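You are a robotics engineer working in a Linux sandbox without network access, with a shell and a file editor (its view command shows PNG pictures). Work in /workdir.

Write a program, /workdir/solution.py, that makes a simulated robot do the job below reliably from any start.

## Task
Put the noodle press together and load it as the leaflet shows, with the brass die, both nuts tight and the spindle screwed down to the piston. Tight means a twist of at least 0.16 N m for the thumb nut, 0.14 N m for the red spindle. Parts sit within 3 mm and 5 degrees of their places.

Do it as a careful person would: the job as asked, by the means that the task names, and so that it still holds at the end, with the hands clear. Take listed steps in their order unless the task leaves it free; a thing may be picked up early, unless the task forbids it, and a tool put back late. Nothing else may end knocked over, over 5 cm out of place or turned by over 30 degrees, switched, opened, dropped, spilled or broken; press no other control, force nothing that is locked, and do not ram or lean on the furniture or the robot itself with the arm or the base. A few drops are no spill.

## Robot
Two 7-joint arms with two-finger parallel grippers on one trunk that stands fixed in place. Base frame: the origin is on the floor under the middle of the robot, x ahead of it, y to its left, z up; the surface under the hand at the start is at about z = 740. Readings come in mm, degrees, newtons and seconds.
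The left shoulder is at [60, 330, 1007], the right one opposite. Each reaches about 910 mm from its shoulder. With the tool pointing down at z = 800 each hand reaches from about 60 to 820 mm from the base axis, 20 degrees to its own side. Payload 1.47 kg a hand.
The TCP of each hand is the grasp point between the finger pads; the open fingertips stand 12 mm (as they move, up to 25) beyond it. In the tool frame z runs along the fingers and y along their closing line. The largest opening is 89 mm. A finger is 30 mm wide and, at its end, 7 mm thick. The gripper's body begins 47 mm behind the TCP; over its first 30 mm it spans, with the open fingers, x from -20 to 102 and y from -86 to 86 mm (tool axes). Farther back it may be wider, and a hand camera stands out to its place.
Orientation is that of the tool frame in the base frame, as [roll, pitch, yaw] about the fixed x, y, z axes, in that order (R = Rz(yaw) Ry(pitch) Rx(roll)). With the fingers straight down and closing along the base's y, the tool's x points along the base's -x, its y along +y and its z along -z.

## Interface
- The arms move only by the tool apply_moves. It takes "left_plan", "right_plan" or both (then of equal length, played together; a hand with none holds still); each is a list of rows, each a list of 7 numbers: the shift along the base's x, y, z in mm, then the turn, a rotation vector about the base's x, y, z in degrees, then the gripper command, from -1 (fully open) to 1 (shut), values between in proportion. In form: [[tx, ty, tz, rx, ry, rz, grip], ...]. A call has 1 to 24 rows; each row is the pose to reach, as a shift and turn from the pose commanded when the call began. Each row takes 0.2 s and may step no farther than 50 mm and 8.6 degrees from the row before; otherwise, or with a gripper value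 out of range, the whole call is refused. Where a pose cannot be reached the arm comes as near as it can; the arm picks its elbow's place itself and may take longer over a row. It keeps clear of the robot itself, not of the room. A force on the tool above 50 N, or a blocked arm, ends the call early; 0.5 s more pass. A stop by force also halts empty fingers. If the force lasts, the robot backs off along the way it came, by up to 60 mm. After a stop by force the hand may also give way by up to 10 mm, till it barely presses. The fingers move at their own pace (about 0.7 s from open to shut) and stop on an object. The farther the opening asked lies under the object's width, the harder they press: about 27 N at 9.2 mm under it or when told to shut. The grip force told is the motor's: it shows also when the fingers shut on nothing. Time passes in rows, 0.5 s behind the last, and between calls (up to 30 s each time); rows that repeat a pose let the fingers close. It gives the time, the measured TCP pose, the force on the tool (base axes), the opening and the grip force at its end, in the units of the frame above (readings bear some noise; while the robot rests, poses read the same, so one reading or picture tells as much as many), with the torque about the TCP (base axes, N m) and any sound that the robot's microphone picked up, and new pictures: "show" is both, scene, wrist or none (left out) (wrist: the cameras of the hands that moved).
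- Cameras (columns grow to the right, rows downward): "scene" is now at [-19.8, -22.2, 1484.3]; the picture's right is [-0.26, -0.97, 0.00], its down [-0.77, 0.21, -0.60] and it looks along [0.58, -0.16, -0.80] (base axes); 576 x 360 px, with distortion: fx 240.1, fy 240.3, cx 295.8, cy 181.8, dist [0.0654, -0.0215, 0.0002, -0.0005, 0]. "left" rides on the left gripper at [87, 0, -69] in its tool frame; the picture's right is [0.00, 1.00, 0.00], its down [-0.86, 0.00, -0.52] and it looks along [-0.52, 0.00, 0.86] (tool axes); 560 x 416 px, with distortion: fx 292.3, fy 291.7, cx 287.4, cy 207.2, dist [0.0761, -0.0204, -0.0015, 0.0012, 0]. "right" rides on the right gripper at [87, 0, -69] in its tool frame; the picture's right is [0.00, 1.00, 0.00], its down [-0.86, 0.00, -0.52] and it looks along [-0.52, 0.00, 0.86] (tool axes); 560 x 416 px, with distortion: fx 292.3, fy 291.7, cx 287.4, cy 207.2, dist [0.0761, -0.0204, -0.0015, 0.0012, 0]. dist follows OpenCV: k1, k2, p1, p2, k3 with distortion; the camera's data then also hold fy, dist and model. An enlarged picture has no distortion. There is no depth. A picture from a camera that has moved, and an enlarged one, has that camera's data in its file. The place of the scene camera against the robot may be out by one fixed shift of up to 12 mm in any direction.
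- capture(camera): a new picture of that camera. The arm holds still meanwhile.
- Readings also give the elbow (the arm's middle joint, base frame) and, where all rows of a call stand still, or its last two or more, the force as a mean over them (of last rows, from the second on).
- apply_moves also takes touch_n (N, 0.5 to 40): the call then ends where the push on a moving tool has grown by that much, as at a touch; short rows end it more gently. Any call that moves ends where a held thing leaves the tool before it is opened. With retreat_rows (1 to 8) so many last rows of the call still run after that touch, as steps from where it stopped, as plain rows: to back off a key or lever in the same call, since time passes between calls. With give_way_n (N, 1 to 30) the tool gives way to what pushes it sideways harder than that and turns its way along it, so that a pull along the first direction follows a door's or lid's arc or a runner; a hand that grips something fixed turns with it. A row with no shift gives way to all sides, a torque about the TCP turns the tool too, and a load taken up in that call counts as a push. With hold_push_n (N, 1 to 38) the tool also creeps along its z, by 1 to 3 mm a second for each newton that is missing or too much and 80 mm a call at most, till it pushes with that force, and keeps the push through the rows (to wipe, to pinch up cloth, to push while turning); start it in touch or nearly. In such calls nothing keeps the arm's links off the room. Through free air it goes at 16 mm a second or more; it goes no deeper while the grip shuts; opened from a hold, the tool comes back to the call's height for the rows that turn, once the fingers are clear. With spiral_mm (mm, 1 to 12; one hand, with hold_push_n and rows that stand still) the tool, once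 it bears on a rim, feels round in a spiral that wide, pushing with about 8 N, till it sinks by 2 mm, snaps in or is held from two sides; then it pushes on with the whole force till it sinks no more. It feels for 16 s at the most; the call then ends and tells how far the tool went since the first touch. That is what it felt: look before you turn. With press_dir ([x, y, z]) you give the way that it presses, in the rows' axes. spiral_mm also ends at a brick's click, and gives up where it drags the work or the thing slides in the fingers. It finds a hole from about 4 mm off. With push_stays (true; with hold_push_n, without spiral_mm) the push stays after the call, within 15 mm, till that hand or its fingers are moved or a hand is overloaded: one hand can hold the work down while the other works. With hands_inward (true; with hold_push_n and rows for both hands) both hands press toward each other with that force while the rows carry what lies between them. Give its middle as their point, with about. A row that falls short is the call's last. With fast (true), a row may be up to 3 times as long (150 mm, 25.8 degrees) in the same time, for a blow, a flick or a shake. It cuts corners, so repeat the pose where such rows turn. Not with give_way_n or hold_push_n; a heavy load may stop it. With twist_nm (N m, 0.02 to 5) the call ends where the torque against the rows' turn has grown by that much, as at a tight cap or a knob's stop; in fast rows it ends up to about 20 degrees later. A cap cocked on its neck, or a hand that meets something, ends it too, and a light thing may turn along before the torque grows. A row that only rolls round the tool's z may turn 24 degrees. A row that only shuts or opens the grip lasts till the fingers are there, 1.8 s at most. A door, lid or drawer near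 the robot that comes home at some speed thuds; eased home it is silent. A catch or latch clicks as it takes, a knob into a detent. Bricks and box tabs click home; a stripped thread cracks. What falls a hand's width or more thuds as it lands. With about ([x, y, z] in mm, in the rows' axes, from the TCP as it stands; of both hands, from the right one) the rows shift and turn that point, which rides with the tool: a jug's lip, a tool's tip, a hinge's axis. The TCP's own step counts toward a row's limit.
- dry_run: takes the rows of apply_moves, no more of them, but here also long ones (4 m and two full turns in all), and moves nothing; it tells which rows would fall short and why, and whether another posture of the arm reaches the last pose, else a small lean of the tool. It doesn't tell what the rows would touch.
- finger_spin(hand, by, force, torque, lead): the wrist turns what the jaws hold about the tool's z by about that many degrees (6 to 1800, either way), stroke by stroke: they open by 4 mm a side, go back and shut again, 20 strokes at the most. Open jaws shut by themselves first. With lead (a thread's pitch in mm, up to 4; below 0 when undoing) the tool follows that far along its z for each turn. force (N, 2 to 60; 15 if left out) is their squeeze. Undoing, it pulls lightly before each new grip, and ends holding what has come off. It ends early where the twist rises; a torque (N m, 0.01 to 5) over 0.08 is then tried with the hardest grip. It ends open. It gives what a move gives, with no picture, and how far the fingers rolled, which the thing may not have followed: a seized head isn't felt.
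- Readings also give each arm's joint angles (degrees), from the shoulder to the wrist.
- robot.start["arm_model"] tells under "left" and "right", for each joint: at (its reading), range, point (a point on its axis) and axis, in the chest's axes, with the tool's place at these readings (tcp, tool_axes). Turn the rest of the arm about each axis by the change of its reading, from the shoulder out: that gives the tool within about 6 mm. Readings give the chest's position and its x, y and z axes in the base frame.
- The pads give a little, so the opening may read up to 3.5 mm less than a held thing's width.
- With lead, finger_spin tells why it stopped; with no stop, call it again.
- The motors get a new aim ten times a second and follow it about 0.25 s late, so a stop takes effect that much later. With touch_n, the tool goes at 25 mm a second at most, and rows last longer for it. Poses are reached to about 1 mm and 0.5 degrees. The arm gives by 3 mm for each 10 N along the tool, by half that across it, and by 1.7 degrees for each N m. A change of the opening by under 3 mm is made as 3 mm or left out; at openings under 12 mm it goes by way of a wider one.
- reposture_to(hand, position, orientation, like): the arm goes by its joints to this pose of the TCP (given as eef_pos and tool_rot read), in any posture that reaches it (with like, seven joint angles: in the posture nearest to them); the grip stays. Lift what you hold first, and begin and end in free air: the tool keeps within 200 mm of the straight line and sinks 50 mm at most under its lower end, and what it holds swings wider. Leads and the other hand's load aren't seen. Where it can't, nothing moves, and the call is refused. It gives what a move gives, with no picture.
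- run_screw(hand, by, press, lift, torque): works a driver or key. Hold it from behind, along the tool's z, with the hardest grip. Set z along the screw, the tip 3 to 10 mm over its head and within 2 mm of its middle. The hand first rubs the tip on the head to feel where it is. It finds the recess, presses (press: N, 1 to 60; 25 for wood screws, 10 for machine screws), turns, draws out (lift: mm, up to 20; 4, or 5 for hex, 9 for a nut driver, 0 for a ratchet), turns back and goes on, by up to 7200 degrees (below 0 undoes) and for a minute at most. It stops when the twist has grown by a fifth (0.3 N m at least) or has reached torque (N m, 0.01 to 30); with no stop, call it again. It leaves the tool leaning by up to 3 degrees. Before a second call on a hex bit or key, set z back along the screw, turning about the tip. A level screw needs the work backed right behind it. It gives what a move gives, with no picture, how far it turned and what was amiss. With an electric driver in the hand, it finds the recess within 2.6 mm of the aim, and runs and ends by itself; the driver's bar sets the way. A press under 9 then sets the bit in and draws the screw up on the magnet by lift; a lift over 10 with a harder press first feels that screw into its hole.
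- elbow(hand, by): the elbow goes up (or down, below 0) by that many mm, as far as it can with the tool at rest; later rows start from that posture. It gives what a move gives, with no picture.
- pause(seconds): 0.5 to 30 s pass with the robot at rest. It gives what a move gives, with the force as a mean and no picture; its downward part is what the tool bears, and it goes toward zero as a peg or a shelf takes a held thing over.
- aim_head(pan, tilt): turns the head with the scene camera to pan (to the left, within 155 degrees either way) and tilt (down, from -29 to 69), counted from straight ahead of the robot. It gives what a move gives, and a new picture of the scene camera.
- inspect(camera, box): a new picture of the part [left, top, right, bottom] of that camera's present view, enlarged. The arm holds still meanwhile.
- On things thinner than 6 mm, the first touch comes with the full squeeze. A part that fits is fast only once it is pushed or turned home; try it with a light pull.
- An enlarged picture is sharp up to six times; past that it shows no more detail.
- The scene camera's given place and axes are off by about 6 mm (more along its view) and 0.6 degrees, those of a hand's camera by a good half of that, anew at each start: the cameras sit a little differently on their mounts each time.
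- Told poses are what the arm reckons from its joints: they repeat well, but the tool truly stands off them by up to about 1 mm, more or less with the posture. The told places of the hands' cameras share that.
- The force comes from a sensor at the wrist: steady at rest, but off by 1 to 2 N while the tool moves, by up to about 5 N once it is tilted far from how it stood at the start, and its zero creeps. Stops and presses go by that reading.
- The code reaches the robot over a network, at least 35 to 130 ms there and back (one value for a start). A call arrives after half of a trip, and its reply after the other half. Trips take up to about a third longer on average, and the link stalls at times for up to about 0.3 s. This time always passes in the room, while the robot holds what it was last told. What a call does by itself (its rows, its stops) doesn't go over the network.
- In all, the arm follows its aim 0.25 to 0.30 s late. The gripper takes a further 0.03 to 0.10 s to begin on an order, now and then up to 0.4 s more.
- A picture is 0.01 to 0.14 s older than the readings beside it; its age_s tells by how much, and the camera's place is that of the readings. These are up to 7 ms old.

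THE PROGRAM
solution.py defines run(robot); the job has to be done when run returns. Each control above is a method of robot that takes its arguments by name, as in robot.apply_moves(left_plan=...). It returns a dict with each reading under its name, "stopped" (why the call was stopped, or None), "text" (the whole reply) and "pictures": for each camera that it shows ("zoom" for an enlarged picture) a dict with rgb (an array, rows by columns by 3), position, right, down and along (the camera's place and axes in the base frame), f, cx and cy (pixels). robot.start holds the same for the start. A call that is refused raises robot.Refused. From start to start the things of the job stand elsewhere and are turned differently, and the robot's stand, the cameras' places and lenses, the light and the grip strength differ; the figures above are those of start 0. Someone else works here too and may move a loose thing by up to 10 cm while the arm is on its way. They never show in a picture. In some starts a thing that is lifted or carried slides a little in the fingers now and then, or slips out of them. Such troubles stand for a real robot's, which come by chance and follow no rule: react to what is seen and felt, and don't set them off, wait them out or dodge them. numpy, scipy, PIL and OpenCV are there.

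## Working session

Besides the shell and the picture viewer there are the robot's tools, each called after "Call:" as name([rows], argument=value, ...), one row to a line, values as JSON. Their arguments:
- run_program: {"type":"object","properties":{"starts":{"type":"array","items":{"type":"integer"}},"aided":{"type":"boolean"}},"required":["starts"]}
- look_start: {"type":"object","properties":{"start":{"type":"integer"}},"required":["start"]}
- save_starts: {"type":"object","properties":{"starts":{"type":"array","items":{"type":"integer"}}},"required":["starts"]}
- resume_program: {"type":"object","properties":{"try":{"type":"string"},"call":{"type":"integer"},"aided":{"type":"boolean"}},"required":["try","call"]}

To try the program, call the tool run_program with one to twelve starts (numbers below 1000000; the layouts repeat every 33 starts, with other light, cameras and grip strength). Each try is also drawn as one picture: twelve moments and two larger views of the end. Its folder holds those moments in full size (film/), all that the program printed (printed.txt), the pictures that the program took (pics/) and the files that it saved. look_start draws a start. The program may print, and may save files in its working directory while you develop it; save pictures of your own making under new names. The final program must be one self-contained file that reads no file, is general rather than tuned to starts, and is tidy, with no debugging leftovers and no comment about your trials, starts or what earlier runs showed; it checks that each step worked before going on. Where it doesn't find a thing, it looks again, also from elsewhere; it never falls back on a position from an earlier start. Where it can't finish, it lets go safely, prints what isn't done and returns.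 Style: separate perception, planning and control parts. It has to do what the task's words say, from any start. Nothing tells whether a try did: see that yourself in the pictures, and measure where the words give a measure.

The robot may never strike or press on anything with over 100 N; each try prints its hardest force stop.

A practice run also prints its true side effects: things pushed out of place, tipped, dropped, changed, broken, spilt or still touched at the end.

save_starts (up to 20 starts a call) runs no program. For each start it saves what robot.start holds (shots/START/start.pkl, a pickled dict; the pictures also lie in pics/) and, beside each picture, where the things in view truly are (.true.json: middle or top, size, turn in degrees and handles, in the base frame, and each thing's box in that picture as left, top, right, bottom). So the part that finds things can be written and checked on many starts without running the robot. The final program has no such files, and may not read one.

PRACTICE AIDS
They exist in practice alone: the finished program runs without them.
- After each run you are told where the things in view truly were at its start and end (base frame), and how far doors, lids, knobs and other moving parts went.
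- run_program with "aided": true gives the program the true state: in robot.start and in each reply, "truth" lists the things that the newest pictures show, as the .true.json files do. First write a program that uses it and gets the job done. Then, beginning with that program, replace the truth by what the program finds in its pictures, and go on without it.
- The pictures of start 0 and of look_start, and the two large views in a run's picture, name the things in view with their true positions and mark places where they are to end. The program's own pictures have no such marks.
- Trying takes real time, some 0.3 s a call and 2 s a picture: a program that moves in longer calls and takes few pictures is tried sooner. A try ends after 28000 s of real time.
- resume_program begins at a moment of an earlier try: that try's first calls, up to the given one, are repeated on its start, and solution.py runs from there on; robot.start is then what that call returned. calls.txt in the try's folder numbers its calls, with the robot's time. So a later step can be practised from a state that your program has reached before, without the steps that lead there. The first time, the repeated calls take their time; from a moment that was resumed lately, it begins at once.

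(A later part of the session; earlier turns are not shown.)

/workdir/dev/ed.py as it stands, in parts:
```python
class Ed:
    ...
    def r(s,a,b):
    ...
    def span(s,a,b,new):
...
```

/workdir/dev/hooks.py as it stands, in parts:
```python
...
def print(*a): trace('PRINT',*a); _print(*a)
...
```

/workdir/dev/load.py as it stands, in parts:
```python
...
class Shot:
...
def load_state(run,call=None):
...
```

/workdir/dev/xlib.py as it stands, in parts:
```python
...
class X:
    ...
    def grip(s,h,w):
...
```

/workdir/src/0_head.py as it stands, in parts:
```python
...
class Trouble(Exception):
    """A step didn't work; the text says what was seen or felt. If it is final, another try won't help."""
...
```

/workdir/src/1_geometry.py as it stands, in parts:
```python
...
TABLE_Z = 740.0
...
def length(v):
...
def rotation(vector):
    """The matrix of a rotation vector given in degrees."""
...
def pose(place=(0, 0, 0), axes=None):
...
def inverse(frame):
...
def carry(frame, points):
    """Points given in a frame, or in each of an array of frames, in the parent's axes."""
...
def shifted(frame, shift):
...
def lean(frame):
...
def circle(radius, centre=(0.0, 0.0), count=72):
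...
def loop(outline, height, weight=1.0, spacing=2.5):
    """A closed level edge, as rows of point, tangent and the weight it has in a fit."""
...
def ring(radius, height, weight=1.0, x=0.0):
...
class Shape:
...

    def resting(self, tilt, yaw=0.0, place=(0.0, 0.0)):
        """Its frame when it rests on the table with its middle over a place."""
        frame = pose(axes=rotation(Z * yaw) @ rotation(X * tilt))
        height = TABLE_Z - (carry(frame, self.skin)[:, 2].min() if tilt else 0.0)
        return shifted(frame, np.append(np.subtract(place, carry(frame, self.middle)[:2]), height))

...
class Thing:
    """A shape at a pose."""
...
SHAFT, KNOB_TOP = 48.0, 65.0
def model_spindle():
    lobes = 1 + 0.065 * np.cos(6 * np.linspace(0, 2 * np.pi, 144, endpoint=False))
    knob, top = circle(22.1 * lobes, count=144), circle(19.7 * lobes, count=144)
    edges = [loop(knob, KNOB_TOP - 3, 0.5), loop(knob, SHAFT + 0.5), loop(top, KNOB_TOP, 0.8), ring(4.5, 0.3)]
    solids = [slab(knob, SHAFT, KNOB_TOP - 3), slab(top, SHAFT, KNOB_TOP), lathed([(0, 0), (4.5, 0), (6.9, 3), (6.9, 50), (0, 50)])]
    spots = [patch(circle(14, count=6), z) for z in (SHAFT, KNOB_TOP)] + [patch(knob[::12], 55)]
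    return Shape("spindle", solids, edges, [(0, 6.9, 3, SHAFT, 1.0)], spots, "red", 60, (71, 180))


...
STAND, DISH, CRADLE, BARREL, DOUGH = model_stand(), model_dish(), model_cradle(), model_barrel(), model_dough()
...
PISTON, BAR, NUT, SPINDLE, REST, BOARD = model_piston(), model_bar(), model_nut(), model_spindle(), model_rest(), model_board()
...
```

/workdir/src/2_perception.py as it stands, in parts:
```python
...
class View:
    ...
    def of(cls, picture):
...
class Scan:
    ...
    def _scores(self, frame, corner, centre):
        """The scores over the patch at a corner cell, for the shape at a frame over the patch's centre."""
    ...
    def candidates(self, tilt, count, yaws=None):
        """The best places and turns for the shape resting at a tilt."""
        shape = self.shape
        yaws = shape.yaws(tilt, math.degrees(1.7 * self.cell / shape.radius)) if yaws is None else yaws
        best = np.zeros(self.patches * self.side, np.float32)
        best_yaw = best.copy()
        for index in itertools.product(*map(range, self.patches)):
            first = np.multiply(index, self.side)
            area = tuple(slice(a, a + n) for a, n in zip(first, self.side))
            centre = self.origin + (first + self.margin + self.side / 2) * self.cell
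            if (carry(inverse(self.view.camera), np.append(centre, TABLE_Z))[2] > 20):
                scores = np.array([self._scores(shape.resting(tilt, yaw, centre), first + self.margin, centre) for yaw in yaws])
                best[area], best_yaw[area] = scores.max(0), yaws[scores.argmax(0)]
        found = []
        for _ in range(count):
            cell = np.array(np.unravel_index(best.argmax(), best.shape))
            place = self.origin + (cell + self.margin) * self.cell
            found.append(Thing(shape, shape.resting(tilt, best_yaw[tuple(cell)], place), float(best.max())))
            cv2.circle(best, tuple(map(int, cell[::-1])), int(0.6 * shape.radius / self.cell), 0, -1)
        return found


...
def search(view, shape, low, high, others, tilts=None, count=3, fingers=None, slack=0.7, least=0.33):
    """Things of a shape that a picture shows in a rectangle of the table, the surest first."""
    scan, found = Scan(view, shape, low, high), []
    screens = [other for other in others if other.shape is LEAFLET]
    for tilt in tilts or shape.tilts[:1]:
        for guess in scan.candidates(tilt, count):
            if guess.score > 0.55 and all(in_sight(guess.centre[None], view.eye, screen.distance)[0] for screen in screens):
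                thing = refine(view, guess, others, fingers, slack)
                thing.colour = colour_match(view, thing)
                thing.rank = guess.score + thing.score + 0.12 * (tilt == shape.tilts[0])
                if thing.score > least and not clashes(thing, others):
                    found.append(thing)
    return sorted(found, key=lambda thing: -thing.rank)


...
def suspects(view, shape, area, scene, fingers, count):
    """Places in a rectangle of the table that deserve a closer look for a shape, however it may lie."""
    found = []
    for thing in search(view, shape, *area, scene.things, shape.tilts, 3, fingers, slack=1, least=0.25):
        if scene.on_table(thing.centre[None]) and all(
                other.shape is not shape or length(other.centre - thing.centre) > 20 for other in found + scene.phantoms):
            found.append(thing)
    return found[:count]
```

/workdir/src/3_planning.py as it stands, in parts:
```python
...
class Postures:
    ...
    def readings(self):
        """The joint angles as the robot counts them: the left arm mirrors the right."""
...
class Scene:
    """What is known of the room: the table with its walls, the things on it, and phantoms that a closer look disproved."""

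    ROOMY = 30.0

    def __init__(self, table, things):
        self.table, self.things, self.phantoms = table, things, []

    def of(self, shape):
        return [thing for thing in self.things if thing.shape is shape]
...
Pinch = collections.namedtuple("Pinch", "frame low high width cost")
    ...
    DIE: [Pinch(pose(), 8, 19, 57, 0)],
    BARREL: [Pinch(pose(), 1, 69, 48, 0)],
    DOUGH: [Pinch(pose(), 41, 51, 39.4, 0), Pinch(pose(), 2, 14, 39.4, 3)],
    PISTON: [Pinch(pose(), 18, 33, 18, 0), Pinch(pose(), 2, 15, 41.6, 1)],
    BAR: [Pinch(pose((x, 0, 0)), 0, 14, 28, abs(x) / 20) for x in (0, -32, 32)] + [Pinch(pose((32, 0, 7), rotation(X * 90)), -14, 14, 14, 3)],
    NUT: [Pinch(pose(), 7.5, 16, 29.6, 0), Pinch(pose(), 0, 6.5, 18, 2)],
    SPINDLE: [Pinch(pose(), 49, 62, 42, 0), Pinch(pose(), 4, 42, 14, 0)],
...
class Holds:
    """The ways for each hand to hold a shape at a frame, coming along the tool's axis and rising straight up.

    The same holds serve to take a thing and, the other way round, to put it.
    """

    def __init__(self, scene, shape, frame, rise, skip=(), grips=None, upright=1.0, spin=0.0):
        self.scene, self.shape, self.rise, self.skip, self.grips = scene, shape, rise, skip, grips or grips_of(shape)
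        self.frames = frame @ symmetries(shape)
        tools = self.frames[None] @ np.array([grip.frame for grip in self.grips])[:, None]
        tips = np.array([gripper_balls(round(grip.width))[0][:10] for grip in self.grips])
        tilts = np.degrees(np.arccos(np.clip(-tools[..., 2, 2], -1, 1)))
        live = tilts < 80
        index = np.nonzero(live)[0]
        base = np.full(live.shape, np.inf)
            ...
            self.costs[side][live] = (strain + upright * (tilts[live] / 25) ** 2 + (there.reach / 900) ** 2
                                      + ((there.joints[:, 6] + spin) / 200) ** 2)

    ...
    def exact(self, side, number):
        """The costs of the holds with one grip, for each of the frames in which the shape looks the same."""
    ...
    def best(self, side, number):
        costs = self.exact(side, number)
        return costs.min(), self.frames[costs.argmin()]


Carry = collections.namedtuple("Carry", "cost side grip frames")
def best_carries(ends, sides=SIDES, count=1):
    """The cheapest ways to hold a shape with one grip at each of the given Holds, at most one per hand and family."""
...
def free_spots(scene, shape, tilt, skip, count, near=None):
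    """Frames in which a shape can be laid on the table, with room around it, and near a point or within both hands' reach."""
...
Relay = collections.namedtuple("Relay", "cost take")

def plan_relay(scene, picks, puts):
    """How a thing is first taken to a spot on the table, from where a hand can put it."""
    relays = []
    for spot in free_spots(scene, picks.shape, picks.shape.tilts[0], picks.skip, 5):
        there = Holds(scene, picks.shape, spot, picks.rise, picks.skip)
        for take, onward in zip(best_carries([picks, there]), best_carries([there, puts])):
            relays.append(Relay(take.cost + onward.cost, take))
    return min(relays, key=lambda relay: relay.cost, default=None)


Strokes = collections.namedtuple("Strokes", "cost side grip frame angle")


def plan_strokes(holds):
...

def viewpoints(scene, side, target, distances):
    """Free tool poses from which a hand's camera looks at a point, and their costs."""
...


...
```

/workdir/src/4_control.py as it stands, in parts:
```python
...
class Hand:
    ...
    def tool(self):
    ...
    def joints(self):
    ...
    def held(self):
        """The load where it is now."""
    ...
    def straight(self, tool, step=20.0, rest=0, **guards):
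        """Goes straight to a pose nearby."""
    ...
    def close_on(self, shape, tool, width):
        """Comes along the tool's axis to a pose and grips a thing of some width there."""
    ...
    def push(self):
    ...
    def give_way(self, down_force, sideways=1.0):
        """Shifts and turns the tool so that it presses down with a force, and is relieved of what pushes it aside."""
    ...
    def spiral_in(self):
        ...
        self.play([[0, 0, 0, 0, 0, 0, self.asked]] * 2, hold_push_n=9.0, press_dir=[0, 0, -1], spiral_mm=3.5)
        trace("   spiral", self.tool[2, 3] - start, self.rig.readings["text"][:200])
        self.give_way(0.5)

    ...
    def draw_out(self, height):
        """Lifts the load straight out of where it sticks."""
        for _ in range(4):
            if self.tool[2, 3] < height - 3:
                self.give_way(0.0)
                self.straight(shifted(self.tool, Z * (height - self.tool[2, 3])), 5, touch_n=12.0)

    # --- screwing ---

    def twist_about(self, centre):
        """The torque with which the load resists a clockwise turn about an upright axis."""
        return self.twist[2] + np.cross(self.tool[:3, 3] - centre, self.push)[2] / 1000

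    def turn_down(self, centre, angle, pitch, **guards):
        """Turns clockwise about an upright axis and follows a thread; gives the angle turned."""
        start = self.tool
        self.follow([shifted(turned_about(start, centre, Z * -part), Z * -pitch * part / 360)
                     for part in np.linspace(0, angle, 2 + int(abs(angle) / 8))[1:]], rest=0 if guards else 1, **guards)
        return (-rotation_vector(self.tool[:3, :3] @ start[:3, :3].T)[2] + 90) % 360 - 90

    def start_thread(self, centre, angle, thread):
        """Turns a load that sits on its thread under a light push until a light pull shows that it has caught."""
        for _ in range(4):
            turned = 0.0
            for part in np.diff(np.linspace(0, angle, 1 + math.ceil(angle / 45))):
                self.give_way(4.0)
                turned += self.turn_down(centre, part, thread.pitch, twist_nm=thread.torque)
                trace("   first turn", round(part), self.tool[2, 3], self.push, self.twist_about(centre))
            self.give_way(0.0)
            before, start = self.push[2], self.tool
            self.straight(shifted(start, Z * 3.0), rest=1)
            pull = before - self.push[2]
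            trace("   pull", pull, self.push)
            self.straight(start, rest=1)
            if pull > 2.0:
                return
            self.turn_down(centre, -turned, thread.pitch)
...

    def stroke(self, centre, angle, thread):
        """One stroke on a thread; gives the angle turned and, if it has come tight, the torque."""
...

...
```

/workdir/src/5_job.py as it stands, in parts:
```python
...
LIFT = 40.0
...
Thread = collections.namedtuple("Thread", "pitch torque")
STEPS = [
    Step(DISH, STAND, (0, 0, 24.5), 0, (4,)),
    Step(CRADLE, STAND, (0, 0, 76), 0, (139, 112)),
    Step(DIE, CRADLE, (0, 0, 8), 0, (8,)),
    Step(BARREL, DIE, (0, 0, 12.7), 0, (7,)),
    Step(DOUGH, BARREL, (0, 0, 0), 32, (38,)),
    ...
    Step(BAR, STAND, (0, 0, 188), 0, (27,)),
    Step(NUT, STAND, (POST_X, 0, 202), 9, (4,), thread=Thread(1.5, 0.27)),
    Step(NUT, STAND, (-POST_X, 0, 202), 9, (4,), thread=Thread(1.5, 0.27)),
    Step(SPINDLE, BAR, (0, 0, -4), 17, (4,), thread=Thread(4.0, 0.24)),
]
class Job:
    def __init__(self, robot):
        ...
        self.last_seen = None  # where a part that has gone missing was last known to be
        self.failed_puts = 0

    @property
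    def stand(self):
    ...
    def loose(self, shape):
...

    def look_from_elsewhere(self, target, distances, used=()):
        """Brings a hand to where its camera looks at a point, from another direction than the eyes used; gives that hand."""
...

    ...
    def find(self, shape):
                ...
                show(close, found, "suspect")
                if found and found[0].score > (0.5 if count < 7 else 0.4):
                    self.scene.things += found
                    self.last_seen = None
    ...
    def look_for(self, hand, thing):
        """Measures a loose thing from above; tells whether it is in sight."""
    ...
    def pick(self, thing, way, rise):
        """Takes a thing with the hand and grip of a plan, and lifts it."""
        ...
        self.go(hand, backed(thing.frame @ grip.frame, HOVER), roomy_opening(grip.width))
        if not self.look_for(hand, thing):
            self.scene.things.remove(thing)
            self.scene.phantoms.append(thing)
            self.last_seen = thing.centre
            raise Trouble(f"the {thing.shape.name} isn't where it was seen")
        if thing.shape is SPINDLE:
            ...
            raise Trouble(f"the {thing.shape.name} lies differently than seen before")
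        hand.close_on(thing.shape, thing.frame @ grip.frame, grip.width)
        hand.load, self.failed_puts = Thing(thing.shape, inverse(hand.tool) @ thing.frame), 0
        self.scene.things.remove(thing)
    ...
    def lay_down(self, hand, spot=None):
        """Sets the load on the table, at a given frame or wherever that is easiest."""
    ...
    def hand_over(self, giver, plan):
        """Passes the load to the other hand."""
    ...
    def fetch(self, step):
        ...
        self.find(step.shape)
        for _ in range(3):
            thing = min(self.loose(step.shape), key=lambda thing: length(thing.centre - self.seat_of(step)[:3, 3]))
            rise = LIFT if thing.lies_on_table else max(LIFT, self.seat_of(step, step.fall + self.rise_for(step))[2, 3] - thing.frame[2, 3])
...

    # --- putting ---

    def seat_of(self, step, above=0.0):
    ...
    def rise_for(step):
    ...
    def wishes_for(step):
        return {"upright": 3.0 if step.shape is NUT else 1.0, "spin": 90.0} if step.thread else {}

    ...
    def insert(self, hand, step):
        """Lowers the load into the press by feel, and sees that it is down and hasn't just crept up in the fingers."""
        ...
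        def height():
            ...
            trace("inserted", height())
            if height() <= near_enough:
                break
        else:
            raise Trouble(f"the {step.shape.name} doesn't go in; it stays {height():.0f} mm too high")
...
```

```bash
cd /workdir; python3 - <<'E'
import sys; sys.path.insert(0,'dev')
from ed import Ed
with Ed('src/4_control.py') as e:
    e.span('    def start_thread(self','    def stroke(self','''    def start_thread(self, centre, angle, thread):
        """Gives a load that sits on its thread a first turn under a light push, and tries with a light pull that it has caught."""
        for part in np.diff(np.linspace(0, angle, 1 + math.ceil(angle / 45))):
            self.give_way(4.0)
            self.turn_down(centre, part, thread.pitch, twist_nm=thread.torque)
            trace("   first turn", round(part), self.tool[2, 3], self.push, self.twist_about(centre))
        self.give_way(0.0)
        for _ in range(5):
            self.straight(shifted(self.tool, Z * 1.7), rest=1)
            trace("   pull", self.tool[2, 3], self.push)
            if self.push[2] < -3.0:
                self.give_way(0.0)
                return
        raise Trouble(f"the {self.load.shape.name} doesn't catch its thread")

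''')
    e.r("np.linspace(0, angle, 2 + int(abs(angle) / 8))[1:]]","np.linspace(0, angle, 1 + math.ceil(angle / 8))[1:]]")
    e.r('''self.tool[2, 3] - start, self.rig.readings["text"][:200])''','''self.tool[2, 3] - start)''')
with Ed('src/1_geometry.py') as e:
    e.r("loop(top, KNOB_TOP, 0.8), ring(4.5, 0.3)]","loop(top, KNOB_TOP, 0.8), ring(4.5, 0.3, 3.0)]")
    e.r('''    def resting(self, tilt, yaw=0.0, place=(0.0, 0.0)):
        """Its frame when it rests on the table with its middle over a place."""
        frame = pose(axes=rotation(Z * yaw) @ rotation(X * tilt))''','''    def resting(self, tilt, yaw=0.0, place=(0.0, 0.0), roll=0.0):
        """Its frame when it rests on the table with its middle over a place."""
        frame = pose(axes=rotation(Z * yaw) @ rotation(X * tilt) @ rotation(Z * roll))''')
with Ed('src/2_perception.py') as e:
    e.span('''        best = np.zeros(self.patches * self.side, np.float32)''','''            cv2.circle(best''','''        turns = list(itertools.product(yaws, (0, 20, 40) if shape is SPINDLE and tilt % 180 else (0,)))
        best = np.zeros(self.patches * self.side, np.float32)
        best_turn = np.zeros(best.shape, int)
        for index in itertools.product(*map(range, self.patches)):
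            first = np.multiply(index, self.side)
            area = tuple(slice(a, a + n) for a, n in zip(first, self.side))
            centre = self.origin + (first + self.margin + self.side / 2) * self.cell
            if carry(inverse(self.view.camera), np.append(centre, TABLE_Z))[2] > 20:
                scores = np.array([self._scores(shape.resting(tilt, yaw, centre, roll), first + self.margin, centre) for yaw, roll in turns])
                best[area], best_turn[area] = scores.max(0), scores.argmax(0)
        found = []
        for _ in range(count):
            cell = np.array(np.unravel_index(best.argmax(), best.shape))
            place, (yaw, roll) = self.origin + (cell + self.margin) * self.cell, turns[best_turn[tuple(cell)]]
            found.append(Thing(shape, shape.resting(tilt, yaw, place, roll), float(best.max())))
''')
    e.r("if guess.score > 0.55 and","if guess.score > 0.45 and")
    e.r('''all(
                other.shape is not shape or length(other.centre - thing.centre) > 20 for other in found + scene.phantoms):''','''all(length(other.centre - thing.centre) > 20 for other in found):''')
with Ed('src/3_planning.py') as e:
    e.r('''the table with its walls, the things on it, and phantoms that a closer look disproved."""''','''the table with its walls, and the things on it."""''')
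    e.r("self.table, self.things, self.phantoms = table, things, []","self.table, self.things = table, things")
    e.r("BARREL: [Pinch(pose(), 1, 69, 48, 0)],","BARREL: [Pinch(pose(), 1, 69, 48, 0), Pinch(pose((22.5, 0, 35), rotation(X * 90)), -7, 7, 70, 3)],")
    e.r("Pinch(pose(), 2, 15, 41.6, 1)],","Pinch(pose(), 2, 15, 41.6, 1), Pinch(pose((0, 0, 17), rotation(X * 90)), -8, 8, 34, 3)],")
    e.r("Pinch(pose(), 0, 6.5, 18, 2)],","Pinch(pose(), 0, 6.5, 18, 2), Pinch(pose((0, 0, 8.5), rotation(X * 90)), -9, 9, 17, 3)],")
    e.r('''    The same holds serve to take a thing and, the other way round, to put it.
    """

    def __init__(self, scene, shape, frame, rise, skip=(), grips=None, upright=1.0, spin=0.0):
''','''    The same holds serve to take a thing and, the other way round, to put it. upright weighs the tool's tilt;
    a threaded thing is best held so that the hand can go on to turn it clockwise.
    """

    def __init__(self, scene, shape, frame, rise, skip=(), grips=None, upright=1.0, threaded=False):
        self.threaded = threaded
''')
    e.r("(there.joints[:, 6] + spin)","(there.joints[:, 6] + 90 * threaded)")
    e.r('''        costs = self.exact(side, number)
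        return costs.min()''','''        costs = self.exact(side, number)
        if self.threaded:
            costs = costs + np.mean([np.minimum(np.roll(costs, 1 + count), 20) for count in range(len(costs) // 6)], axis=0) / 2
        return costs.min()''')
    e.span('def plan_relay(','Strokes =','''def plan_relay(scene, picks, puts):
    """How a thing is first taken to a spot on the table, from where a hand can put it, or at least take it better."""
    shape, relays = picks.shape, []
    for tilt in {shape.tilts[0], min(shape.tilts, key=lambda tilt: abs(tilt - lean(picks.frames[0])))}:
        for spot in free_spots(scene, shape, tilt, picks.skip, 5):
            there = Holds(scene, shape, spot, picks.rise, picks.skip)
            for take in best_carries([picks, there]):
                onward = min((way.cost for way in best_carries([there, puts])), default=60.0)
                relays.append(Relay(take.cost + onward, take))
    return min(relays, key=lambda relay: relay.cost, default=None)


''')
    e.r('''def viewpoints(''','''def plan_fetch(scene, picks, puts):
    """The best way to get a thing into a hand that can put it: a Carry, a Relay, a Handover, or None."""
    plans = [(way.cost, way) for way in best_carries([picks, puts])]
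    for planner, good_enough, extra in ((plan_relay, 18, 2), (plan_handover, 32, 10)):
        if all(cost > good_enough for cost, _ in plans):
            plans += [(plan.cost + extra, plan) for plan in [planner(scene, picks, puts)] if plan]
    trace("plans", picks.shape.name, [(type(p).__name__, round(c, 1), getattr(p, "take", p).side, getattr(p, "take", p).grip.family) for c, p in plans])
    return min(plans, key=lambda pair: pair[0], default=(None, None))[1]


def viewpoints(''')
with Ed('src/5_job.py') as e:
    e.r("Thread(1.5, 0.27)","Thread(1.5, 0.28)"); e.r("Thread(4.0, 0.24)","Thread(4.0, 0.28)")
    e.r('''{"upright": 3.0 if step.shape is NUT else 1.0, "spin": 90.0} if step.thread else {}''','''{"upright": 3.0 if step.shape is NUT else 1.0, "threaded": step.thread is not None}''')
    e.r('''        self.failed_puts = 0

    @property''','''        self.doubted = []  # things that a look from above didn't confirm
        self.failed_puts = 0

    @property''')
    e.r('''                if found and found[0].score > (0.5 if count < 7 else 0.4):
                    self.scene.things += found''','''                if found and found[0].score > (0.6 if self.is_doubted(found[0]) else 0.5 if count < 7 else 0.4):
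                    self.scene.things += found''')
    e.r('''    def look_from_elsewhere(''','''    def is_doubted(self, thing):
        return any(other.shape is thing.shape and length(other.centre - thing.centre) < 15 for other in self.doubted)

    def forget(self, thing):
        """Counts a thing as missing, so that it is looked for anew."""
        self.scene.things.remove(thing)
        self.last_seen = thing.centre

    def look_from_elsewhere(''')
    e.r('''        if not self.look_for(hand, thing):
            self.scene.things.remove(thing)
            self.scene.phantoms.append(thing)
            self.last_seen = thing.centre
''','''        found_again = self.is_doubted(thing)
        if not self.look_for(hand, thing) and not found_again:
            self.forget(thing)
            self.doubted.append(thing)
''')
    e.r('''        hand.close_on(thing.shape, thing.frame @ grip.frame, grip.width)
        hand.load, self''','''        self.doubted = [other for other in self.doubted if not found_again or other.shape is not thing.shape]
        hand.close_on(thing.shape, thing.frame @ grip.frame, grip.width)
        hand.load, self''')
    e.span('''        for _ in range(3):
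            thing = min(self.loose''','    # --- putting ---','''        for _ in range(4):
            thing, plan, rise = self.choose(step)
            if isinstance(plan, Carry):
                return self.pick(thing, plan, rise)
            hand = self.pick(thing, plan.take, rise)
            if isinstance(plan, Handover):
                return self.hand_over(hand, plan)
            self.lay_down(hand, plan.take.frames[1])
        raise Trouble(f"the {step.shape.name} doesn't come to lie well")

    def choose(self, step):
        """The loose thing to take for a step, the plan for it, and how high it has to be lifted."""
        seat = self.seat_of(step, step.fall)
        for thing in sorted(self.loose(step.shape), key=lambda thing: length(thing.centre - seat[:3, 3]) + 10 * lean(thing.frame)):
            rise = LIFT if thing.lies_on_table else max(LIFT, seat[2, 3] + self.rise_for(step) - thing.frame[2, 3])
            plan = plan_fetch(self.scene, Holds(self.scene, thing.shape, thing.frame, rise, [thing]),
                              Holds(self.scene, thing.shape, seat, self.rise_for(step), [thing], **self.wishes_for(step)))
            if plan:
                return thing, plan, rise
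        self.forget(thing)
        raise Trouble(f"no hand can bring the {step.shape.name} to its place")

''')
    e.r('''            self.scene.things.remove(thing)
            self.last_seen = thing.centre
        raise Trouble(f"the {thing.shape.name} doesn't sit''','''            self.forget(thing)
        raise Trouble(f"the {thing.shape.name} doesn't sit''')
    e.r('''            if height() <= near_enough:
                break
''','''            if lean(hand.held.frame) > (15 if step.shape is DOUGH else 5):
                raise Trouble(f"the {step.shape.name} has caught on one side")
            if height() <= near_enough:
                break
''')
E
cat > dev/c3.py <<'E'
exec(open('/workdir/dev/load.py').read())
trace=print
job=load_state('025_start0'); step=STEPS[7]
for thing in job.loose(NUT):
    t0=time.time()
    plan=plan_fetch(job.scene,Holds(job.scene,NUT,thing.frame,LIFT,[thing]),Holds(job.scene,NUT,job.seat_of(step,9),19,[thing],**job.wishes_for(step))); print(time.time()-t0)
    if isinstance(plan,Relay): print(plan.take.frames[1][:3,3],lean(plan.take.frames[1]))
s=Shot('025_start4',69); th=s.scene.of(SPINDLE)[0]; t0=time.time()
print([(t.centre,t.score,t.rank,lean(t.frame)) for t in search(s.view,SPINDLE,th.centre[:2]-20,th.centre[:2]+20,[t for t in s.things if t is not th],SPINDLE.tilts,1,s.fingers)],time.time()-t0)
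E
python3 dev/c3.py
```

```text
plans thumb nut [('Carry', np.float64(3.8), 'right', (0, 0, 0))]
2.1493287086486816
plans thumb nut [('Relay', np.float64(31.9), 'right', (2, -90, 180))]
13.880980014801025
[385.98  85.98 755.  ] 90.0
[(array([ 375.46, -330.27,  757.14]), 0.710656464099884, 1.8113964152336122, 70.53003529283178)] 1.5281245708465576
```

```bash
cd /workdir && ls && wc -l src/*.py dev/*.py && cat dev/mk.py dev/x1.py dev/hooks.py
```

```text
dev
mont.py
pics
runs
shots
solution.py
src
start0
tab.py
    31 src/0_head.py
   450 src/1_geometry.py
   456 src/2_perception.py
   487 src/3_planning.py
   335 src/4_control.py
   527 src/5_job.py
    11 dev/c1.py
    12 dev/c2.py
     9 dev/c3.py
    56 dev/dims.py
    19 dev/e1.py
    10 dev/ed.py
    60 dev/hooks.py
    40 dev/kin.py
    40 dev/load.py
     5 dev/mk.py
    31 dev/p1.py
    26 dev/rect.py
     9 dev/sheet.py
    11 dev/t1.py
    29 dev/t2.py
    10 dev/t3.py
    14 dev/t4.py
    15 dev/t5.py
    27 dev/t6.py
    14 dev/t7.py
     6 dev/x1.py
     8 dev/x2.py
     5 dev/x3.py
     5 dev/x4.py
   112 dev/xlib.py
  2870 total
import sys,glob,base64
s=''.join(open(f).read() for f in sorted(glob.glob('/workdir/src/[0-9]_*.py')))+open('/workdir/dev/hooks.py').read()
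if len(sys.argv)>2: s+='\nSTATE=pickle.loads(base64.b64decode(%r))\n'%base64.b64encode(open(sys.argv[2],'rb').read()).decode()
s+=open(sys.argv[1]).read()
compile(s,'solution.py','exec'); open('/workdir/solution.py','w').write(s)
_run=run
def run(robot):
    t0=time.time()
    try: _run(robot)
    except Exception: print(traceback.format_exc()[-700:])
    print('real %.0f cpu %.0f'%(time.time()-t0,time.process_time()))


# ---- development hooks ----
import os,time,pickle,base64,traceback,zlib
np.set_printoptions(precision=2,suppress=True,linewidth=200)
_D={'n':0,'rig':None}
def _f(a):
    if isinstance(a,(float,np.floating)): return '%.2f'%a
    return str(a).replace('np.float64','').replace('array','')
def trace(*a):
    r=_D['rig']
    with open('log.txt','a') as f: _print('[%d %.0fs]'%(_D.get('calls',0),r.readings['t'] if r else 0),*map(_f,a),file=f)
_print=print
def print(*a): trace('PRINT',*a); _print(*a)
def show(view,things,tag,hidden_by=None):
    im=((view.rgb/255.)**.8*255).astype(np.uint8)[...,::-1].copy()
    for t in things:
        h=hidden_by
        if h is not None and getattr(h,'__name__','')=='before': h=h(t)
        s=EdgeSearch(view,t.shape,inverse(view.camera)@t.frame,1,h)
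        if len(s.points):
            for p in s.start: cv2.circle(im,tuple(np.round(p*16).astype(int)),10,(0,255,0),-1,cv2.LINE_AA,4)
    if _D.get('last_truth') and tag in('look','placed','thread','load'):
        for t in things:
            c=[q for q in _D['last_truth'] if t.shape.name.split()[-1] in q['name'] and 'board' not in q['name'] and 'rest' not in q['name']]
            if c: q=min(c,key=lambda q:length(t.centre-q['centre'])); trace('      err',t.centre-q['centre'])
    if _D.get('job') and _D['job'].scene:
        j=_D['job']; pickle.dump(dict(state(j),truth=_D.get('last_truth'),png=cv2.imencode('.png',view.rgb)[1],cam=(view.camera,view.f,*view.centre),shown=[(t.shape.name,t.frame) for t in things],tools={s:(h.tool,h.opening) for s,h in j.hands.items()}),open('v%03d_%s.pkl'%(_D['n']+1,tag),'wb'))
    _D['n']+=1; cv2.putText(im,'%d %s c%d'%(_D['n'],tag,_D.get('calls',0)),(4,14),0,.5,(0,255,255)); cv2.imwrite('v%03d_%s.jpg'%(_D['n'],tag),im)
_call=Rig.call
def _logged(self,name,**k):
    _D['rig']=self; r=_call(self,name,**k); _D['calls']=_D.get('calls',0)+1
    if r.get('stopped') and 'asked' not in r['stopped']: trace('STOP',name,r['stopped'])
    if _D.get('joints',1) and name in('apply_moves','reposture_to','elbow'):
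        for s,h in self.hands.items():
            if s+'_plan' in k or k.get('hand')==s:
                P=Postures(s,h.tool); dv=h.joints-P.readings
                if np.abs(dv).max()>_D.get('joints',30): trace('   J',s[0],np.round(stance_of(s,h.tool)),'q',np.round(h.joints),'nat',np.round(P.readings),'elbow',np.round(h._reading('elbow')),np.round(P.elbow))
    if name=='inspect' and r.get('truth'): _D['last_truth']=r['truth']
    return r
Rig.call=_logged
SHAPES={s.name:s for s in ON_TABLE+[LEAFLET,TABLE]}
def state(job):
    th=lambda t:(t.shape.name,t.frame)
    st=dict(table=th(job.scene.table),things=[th(t) for t in job.scene.things],press=[job.scene.things.index(t) for t in job.press],head=job.rig.head_error,pending=job.pending and job.scene.things.index(job.pending),last_seen=job.last_seen,
        hands={s:(h.asked,h.load and th(h.load),h.camera_error) for s,h in job.hands.items()},calls=_D.get('calls',0),
        lens={c:dict(f=p['f'],cx=p['cx'],cy=p['cy'],shape=np.shape(p['rgb'])) for c,p in job.rig.robot.start['pictures'].items()})
    return st
def dump(job,tag):
    pickle.dump(state(job),open('state_c%d.pkl'%_D.get('calls',0),'wb')); trace('== step',tag)
_init=Job.__init__
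def _init2(self,robot): _init(self,robot); _D['job']=self
Job.__init__=_init2
def restore(job,st):
    th=lambda t:Thing(SHAPES[t[0]],t[1])
    job.scene=Scene(th(st['table']),[th(t) for t in st['things']]); job.press=[job.scene.things[i] for i in st['press']]; job.rig.head_error=st['head']
    for s,(a,l,e) in st['hands'].items(): h=job.hands[s]; h.asked=a; h.load=l and th(l); h.camera_error=e
    job.rig.robot.start['pictures']={c:dict(p,rgb=np.zeros(p['shape'],np.uint8)) for c,p in st['lens'].items()}
    job.pending=st.get('pending') and job.scene.things[st['pending']]; job.last_seen=st.get('last_seen')
    _D['calls']=st['calls']; job.rig.aim_head()
```

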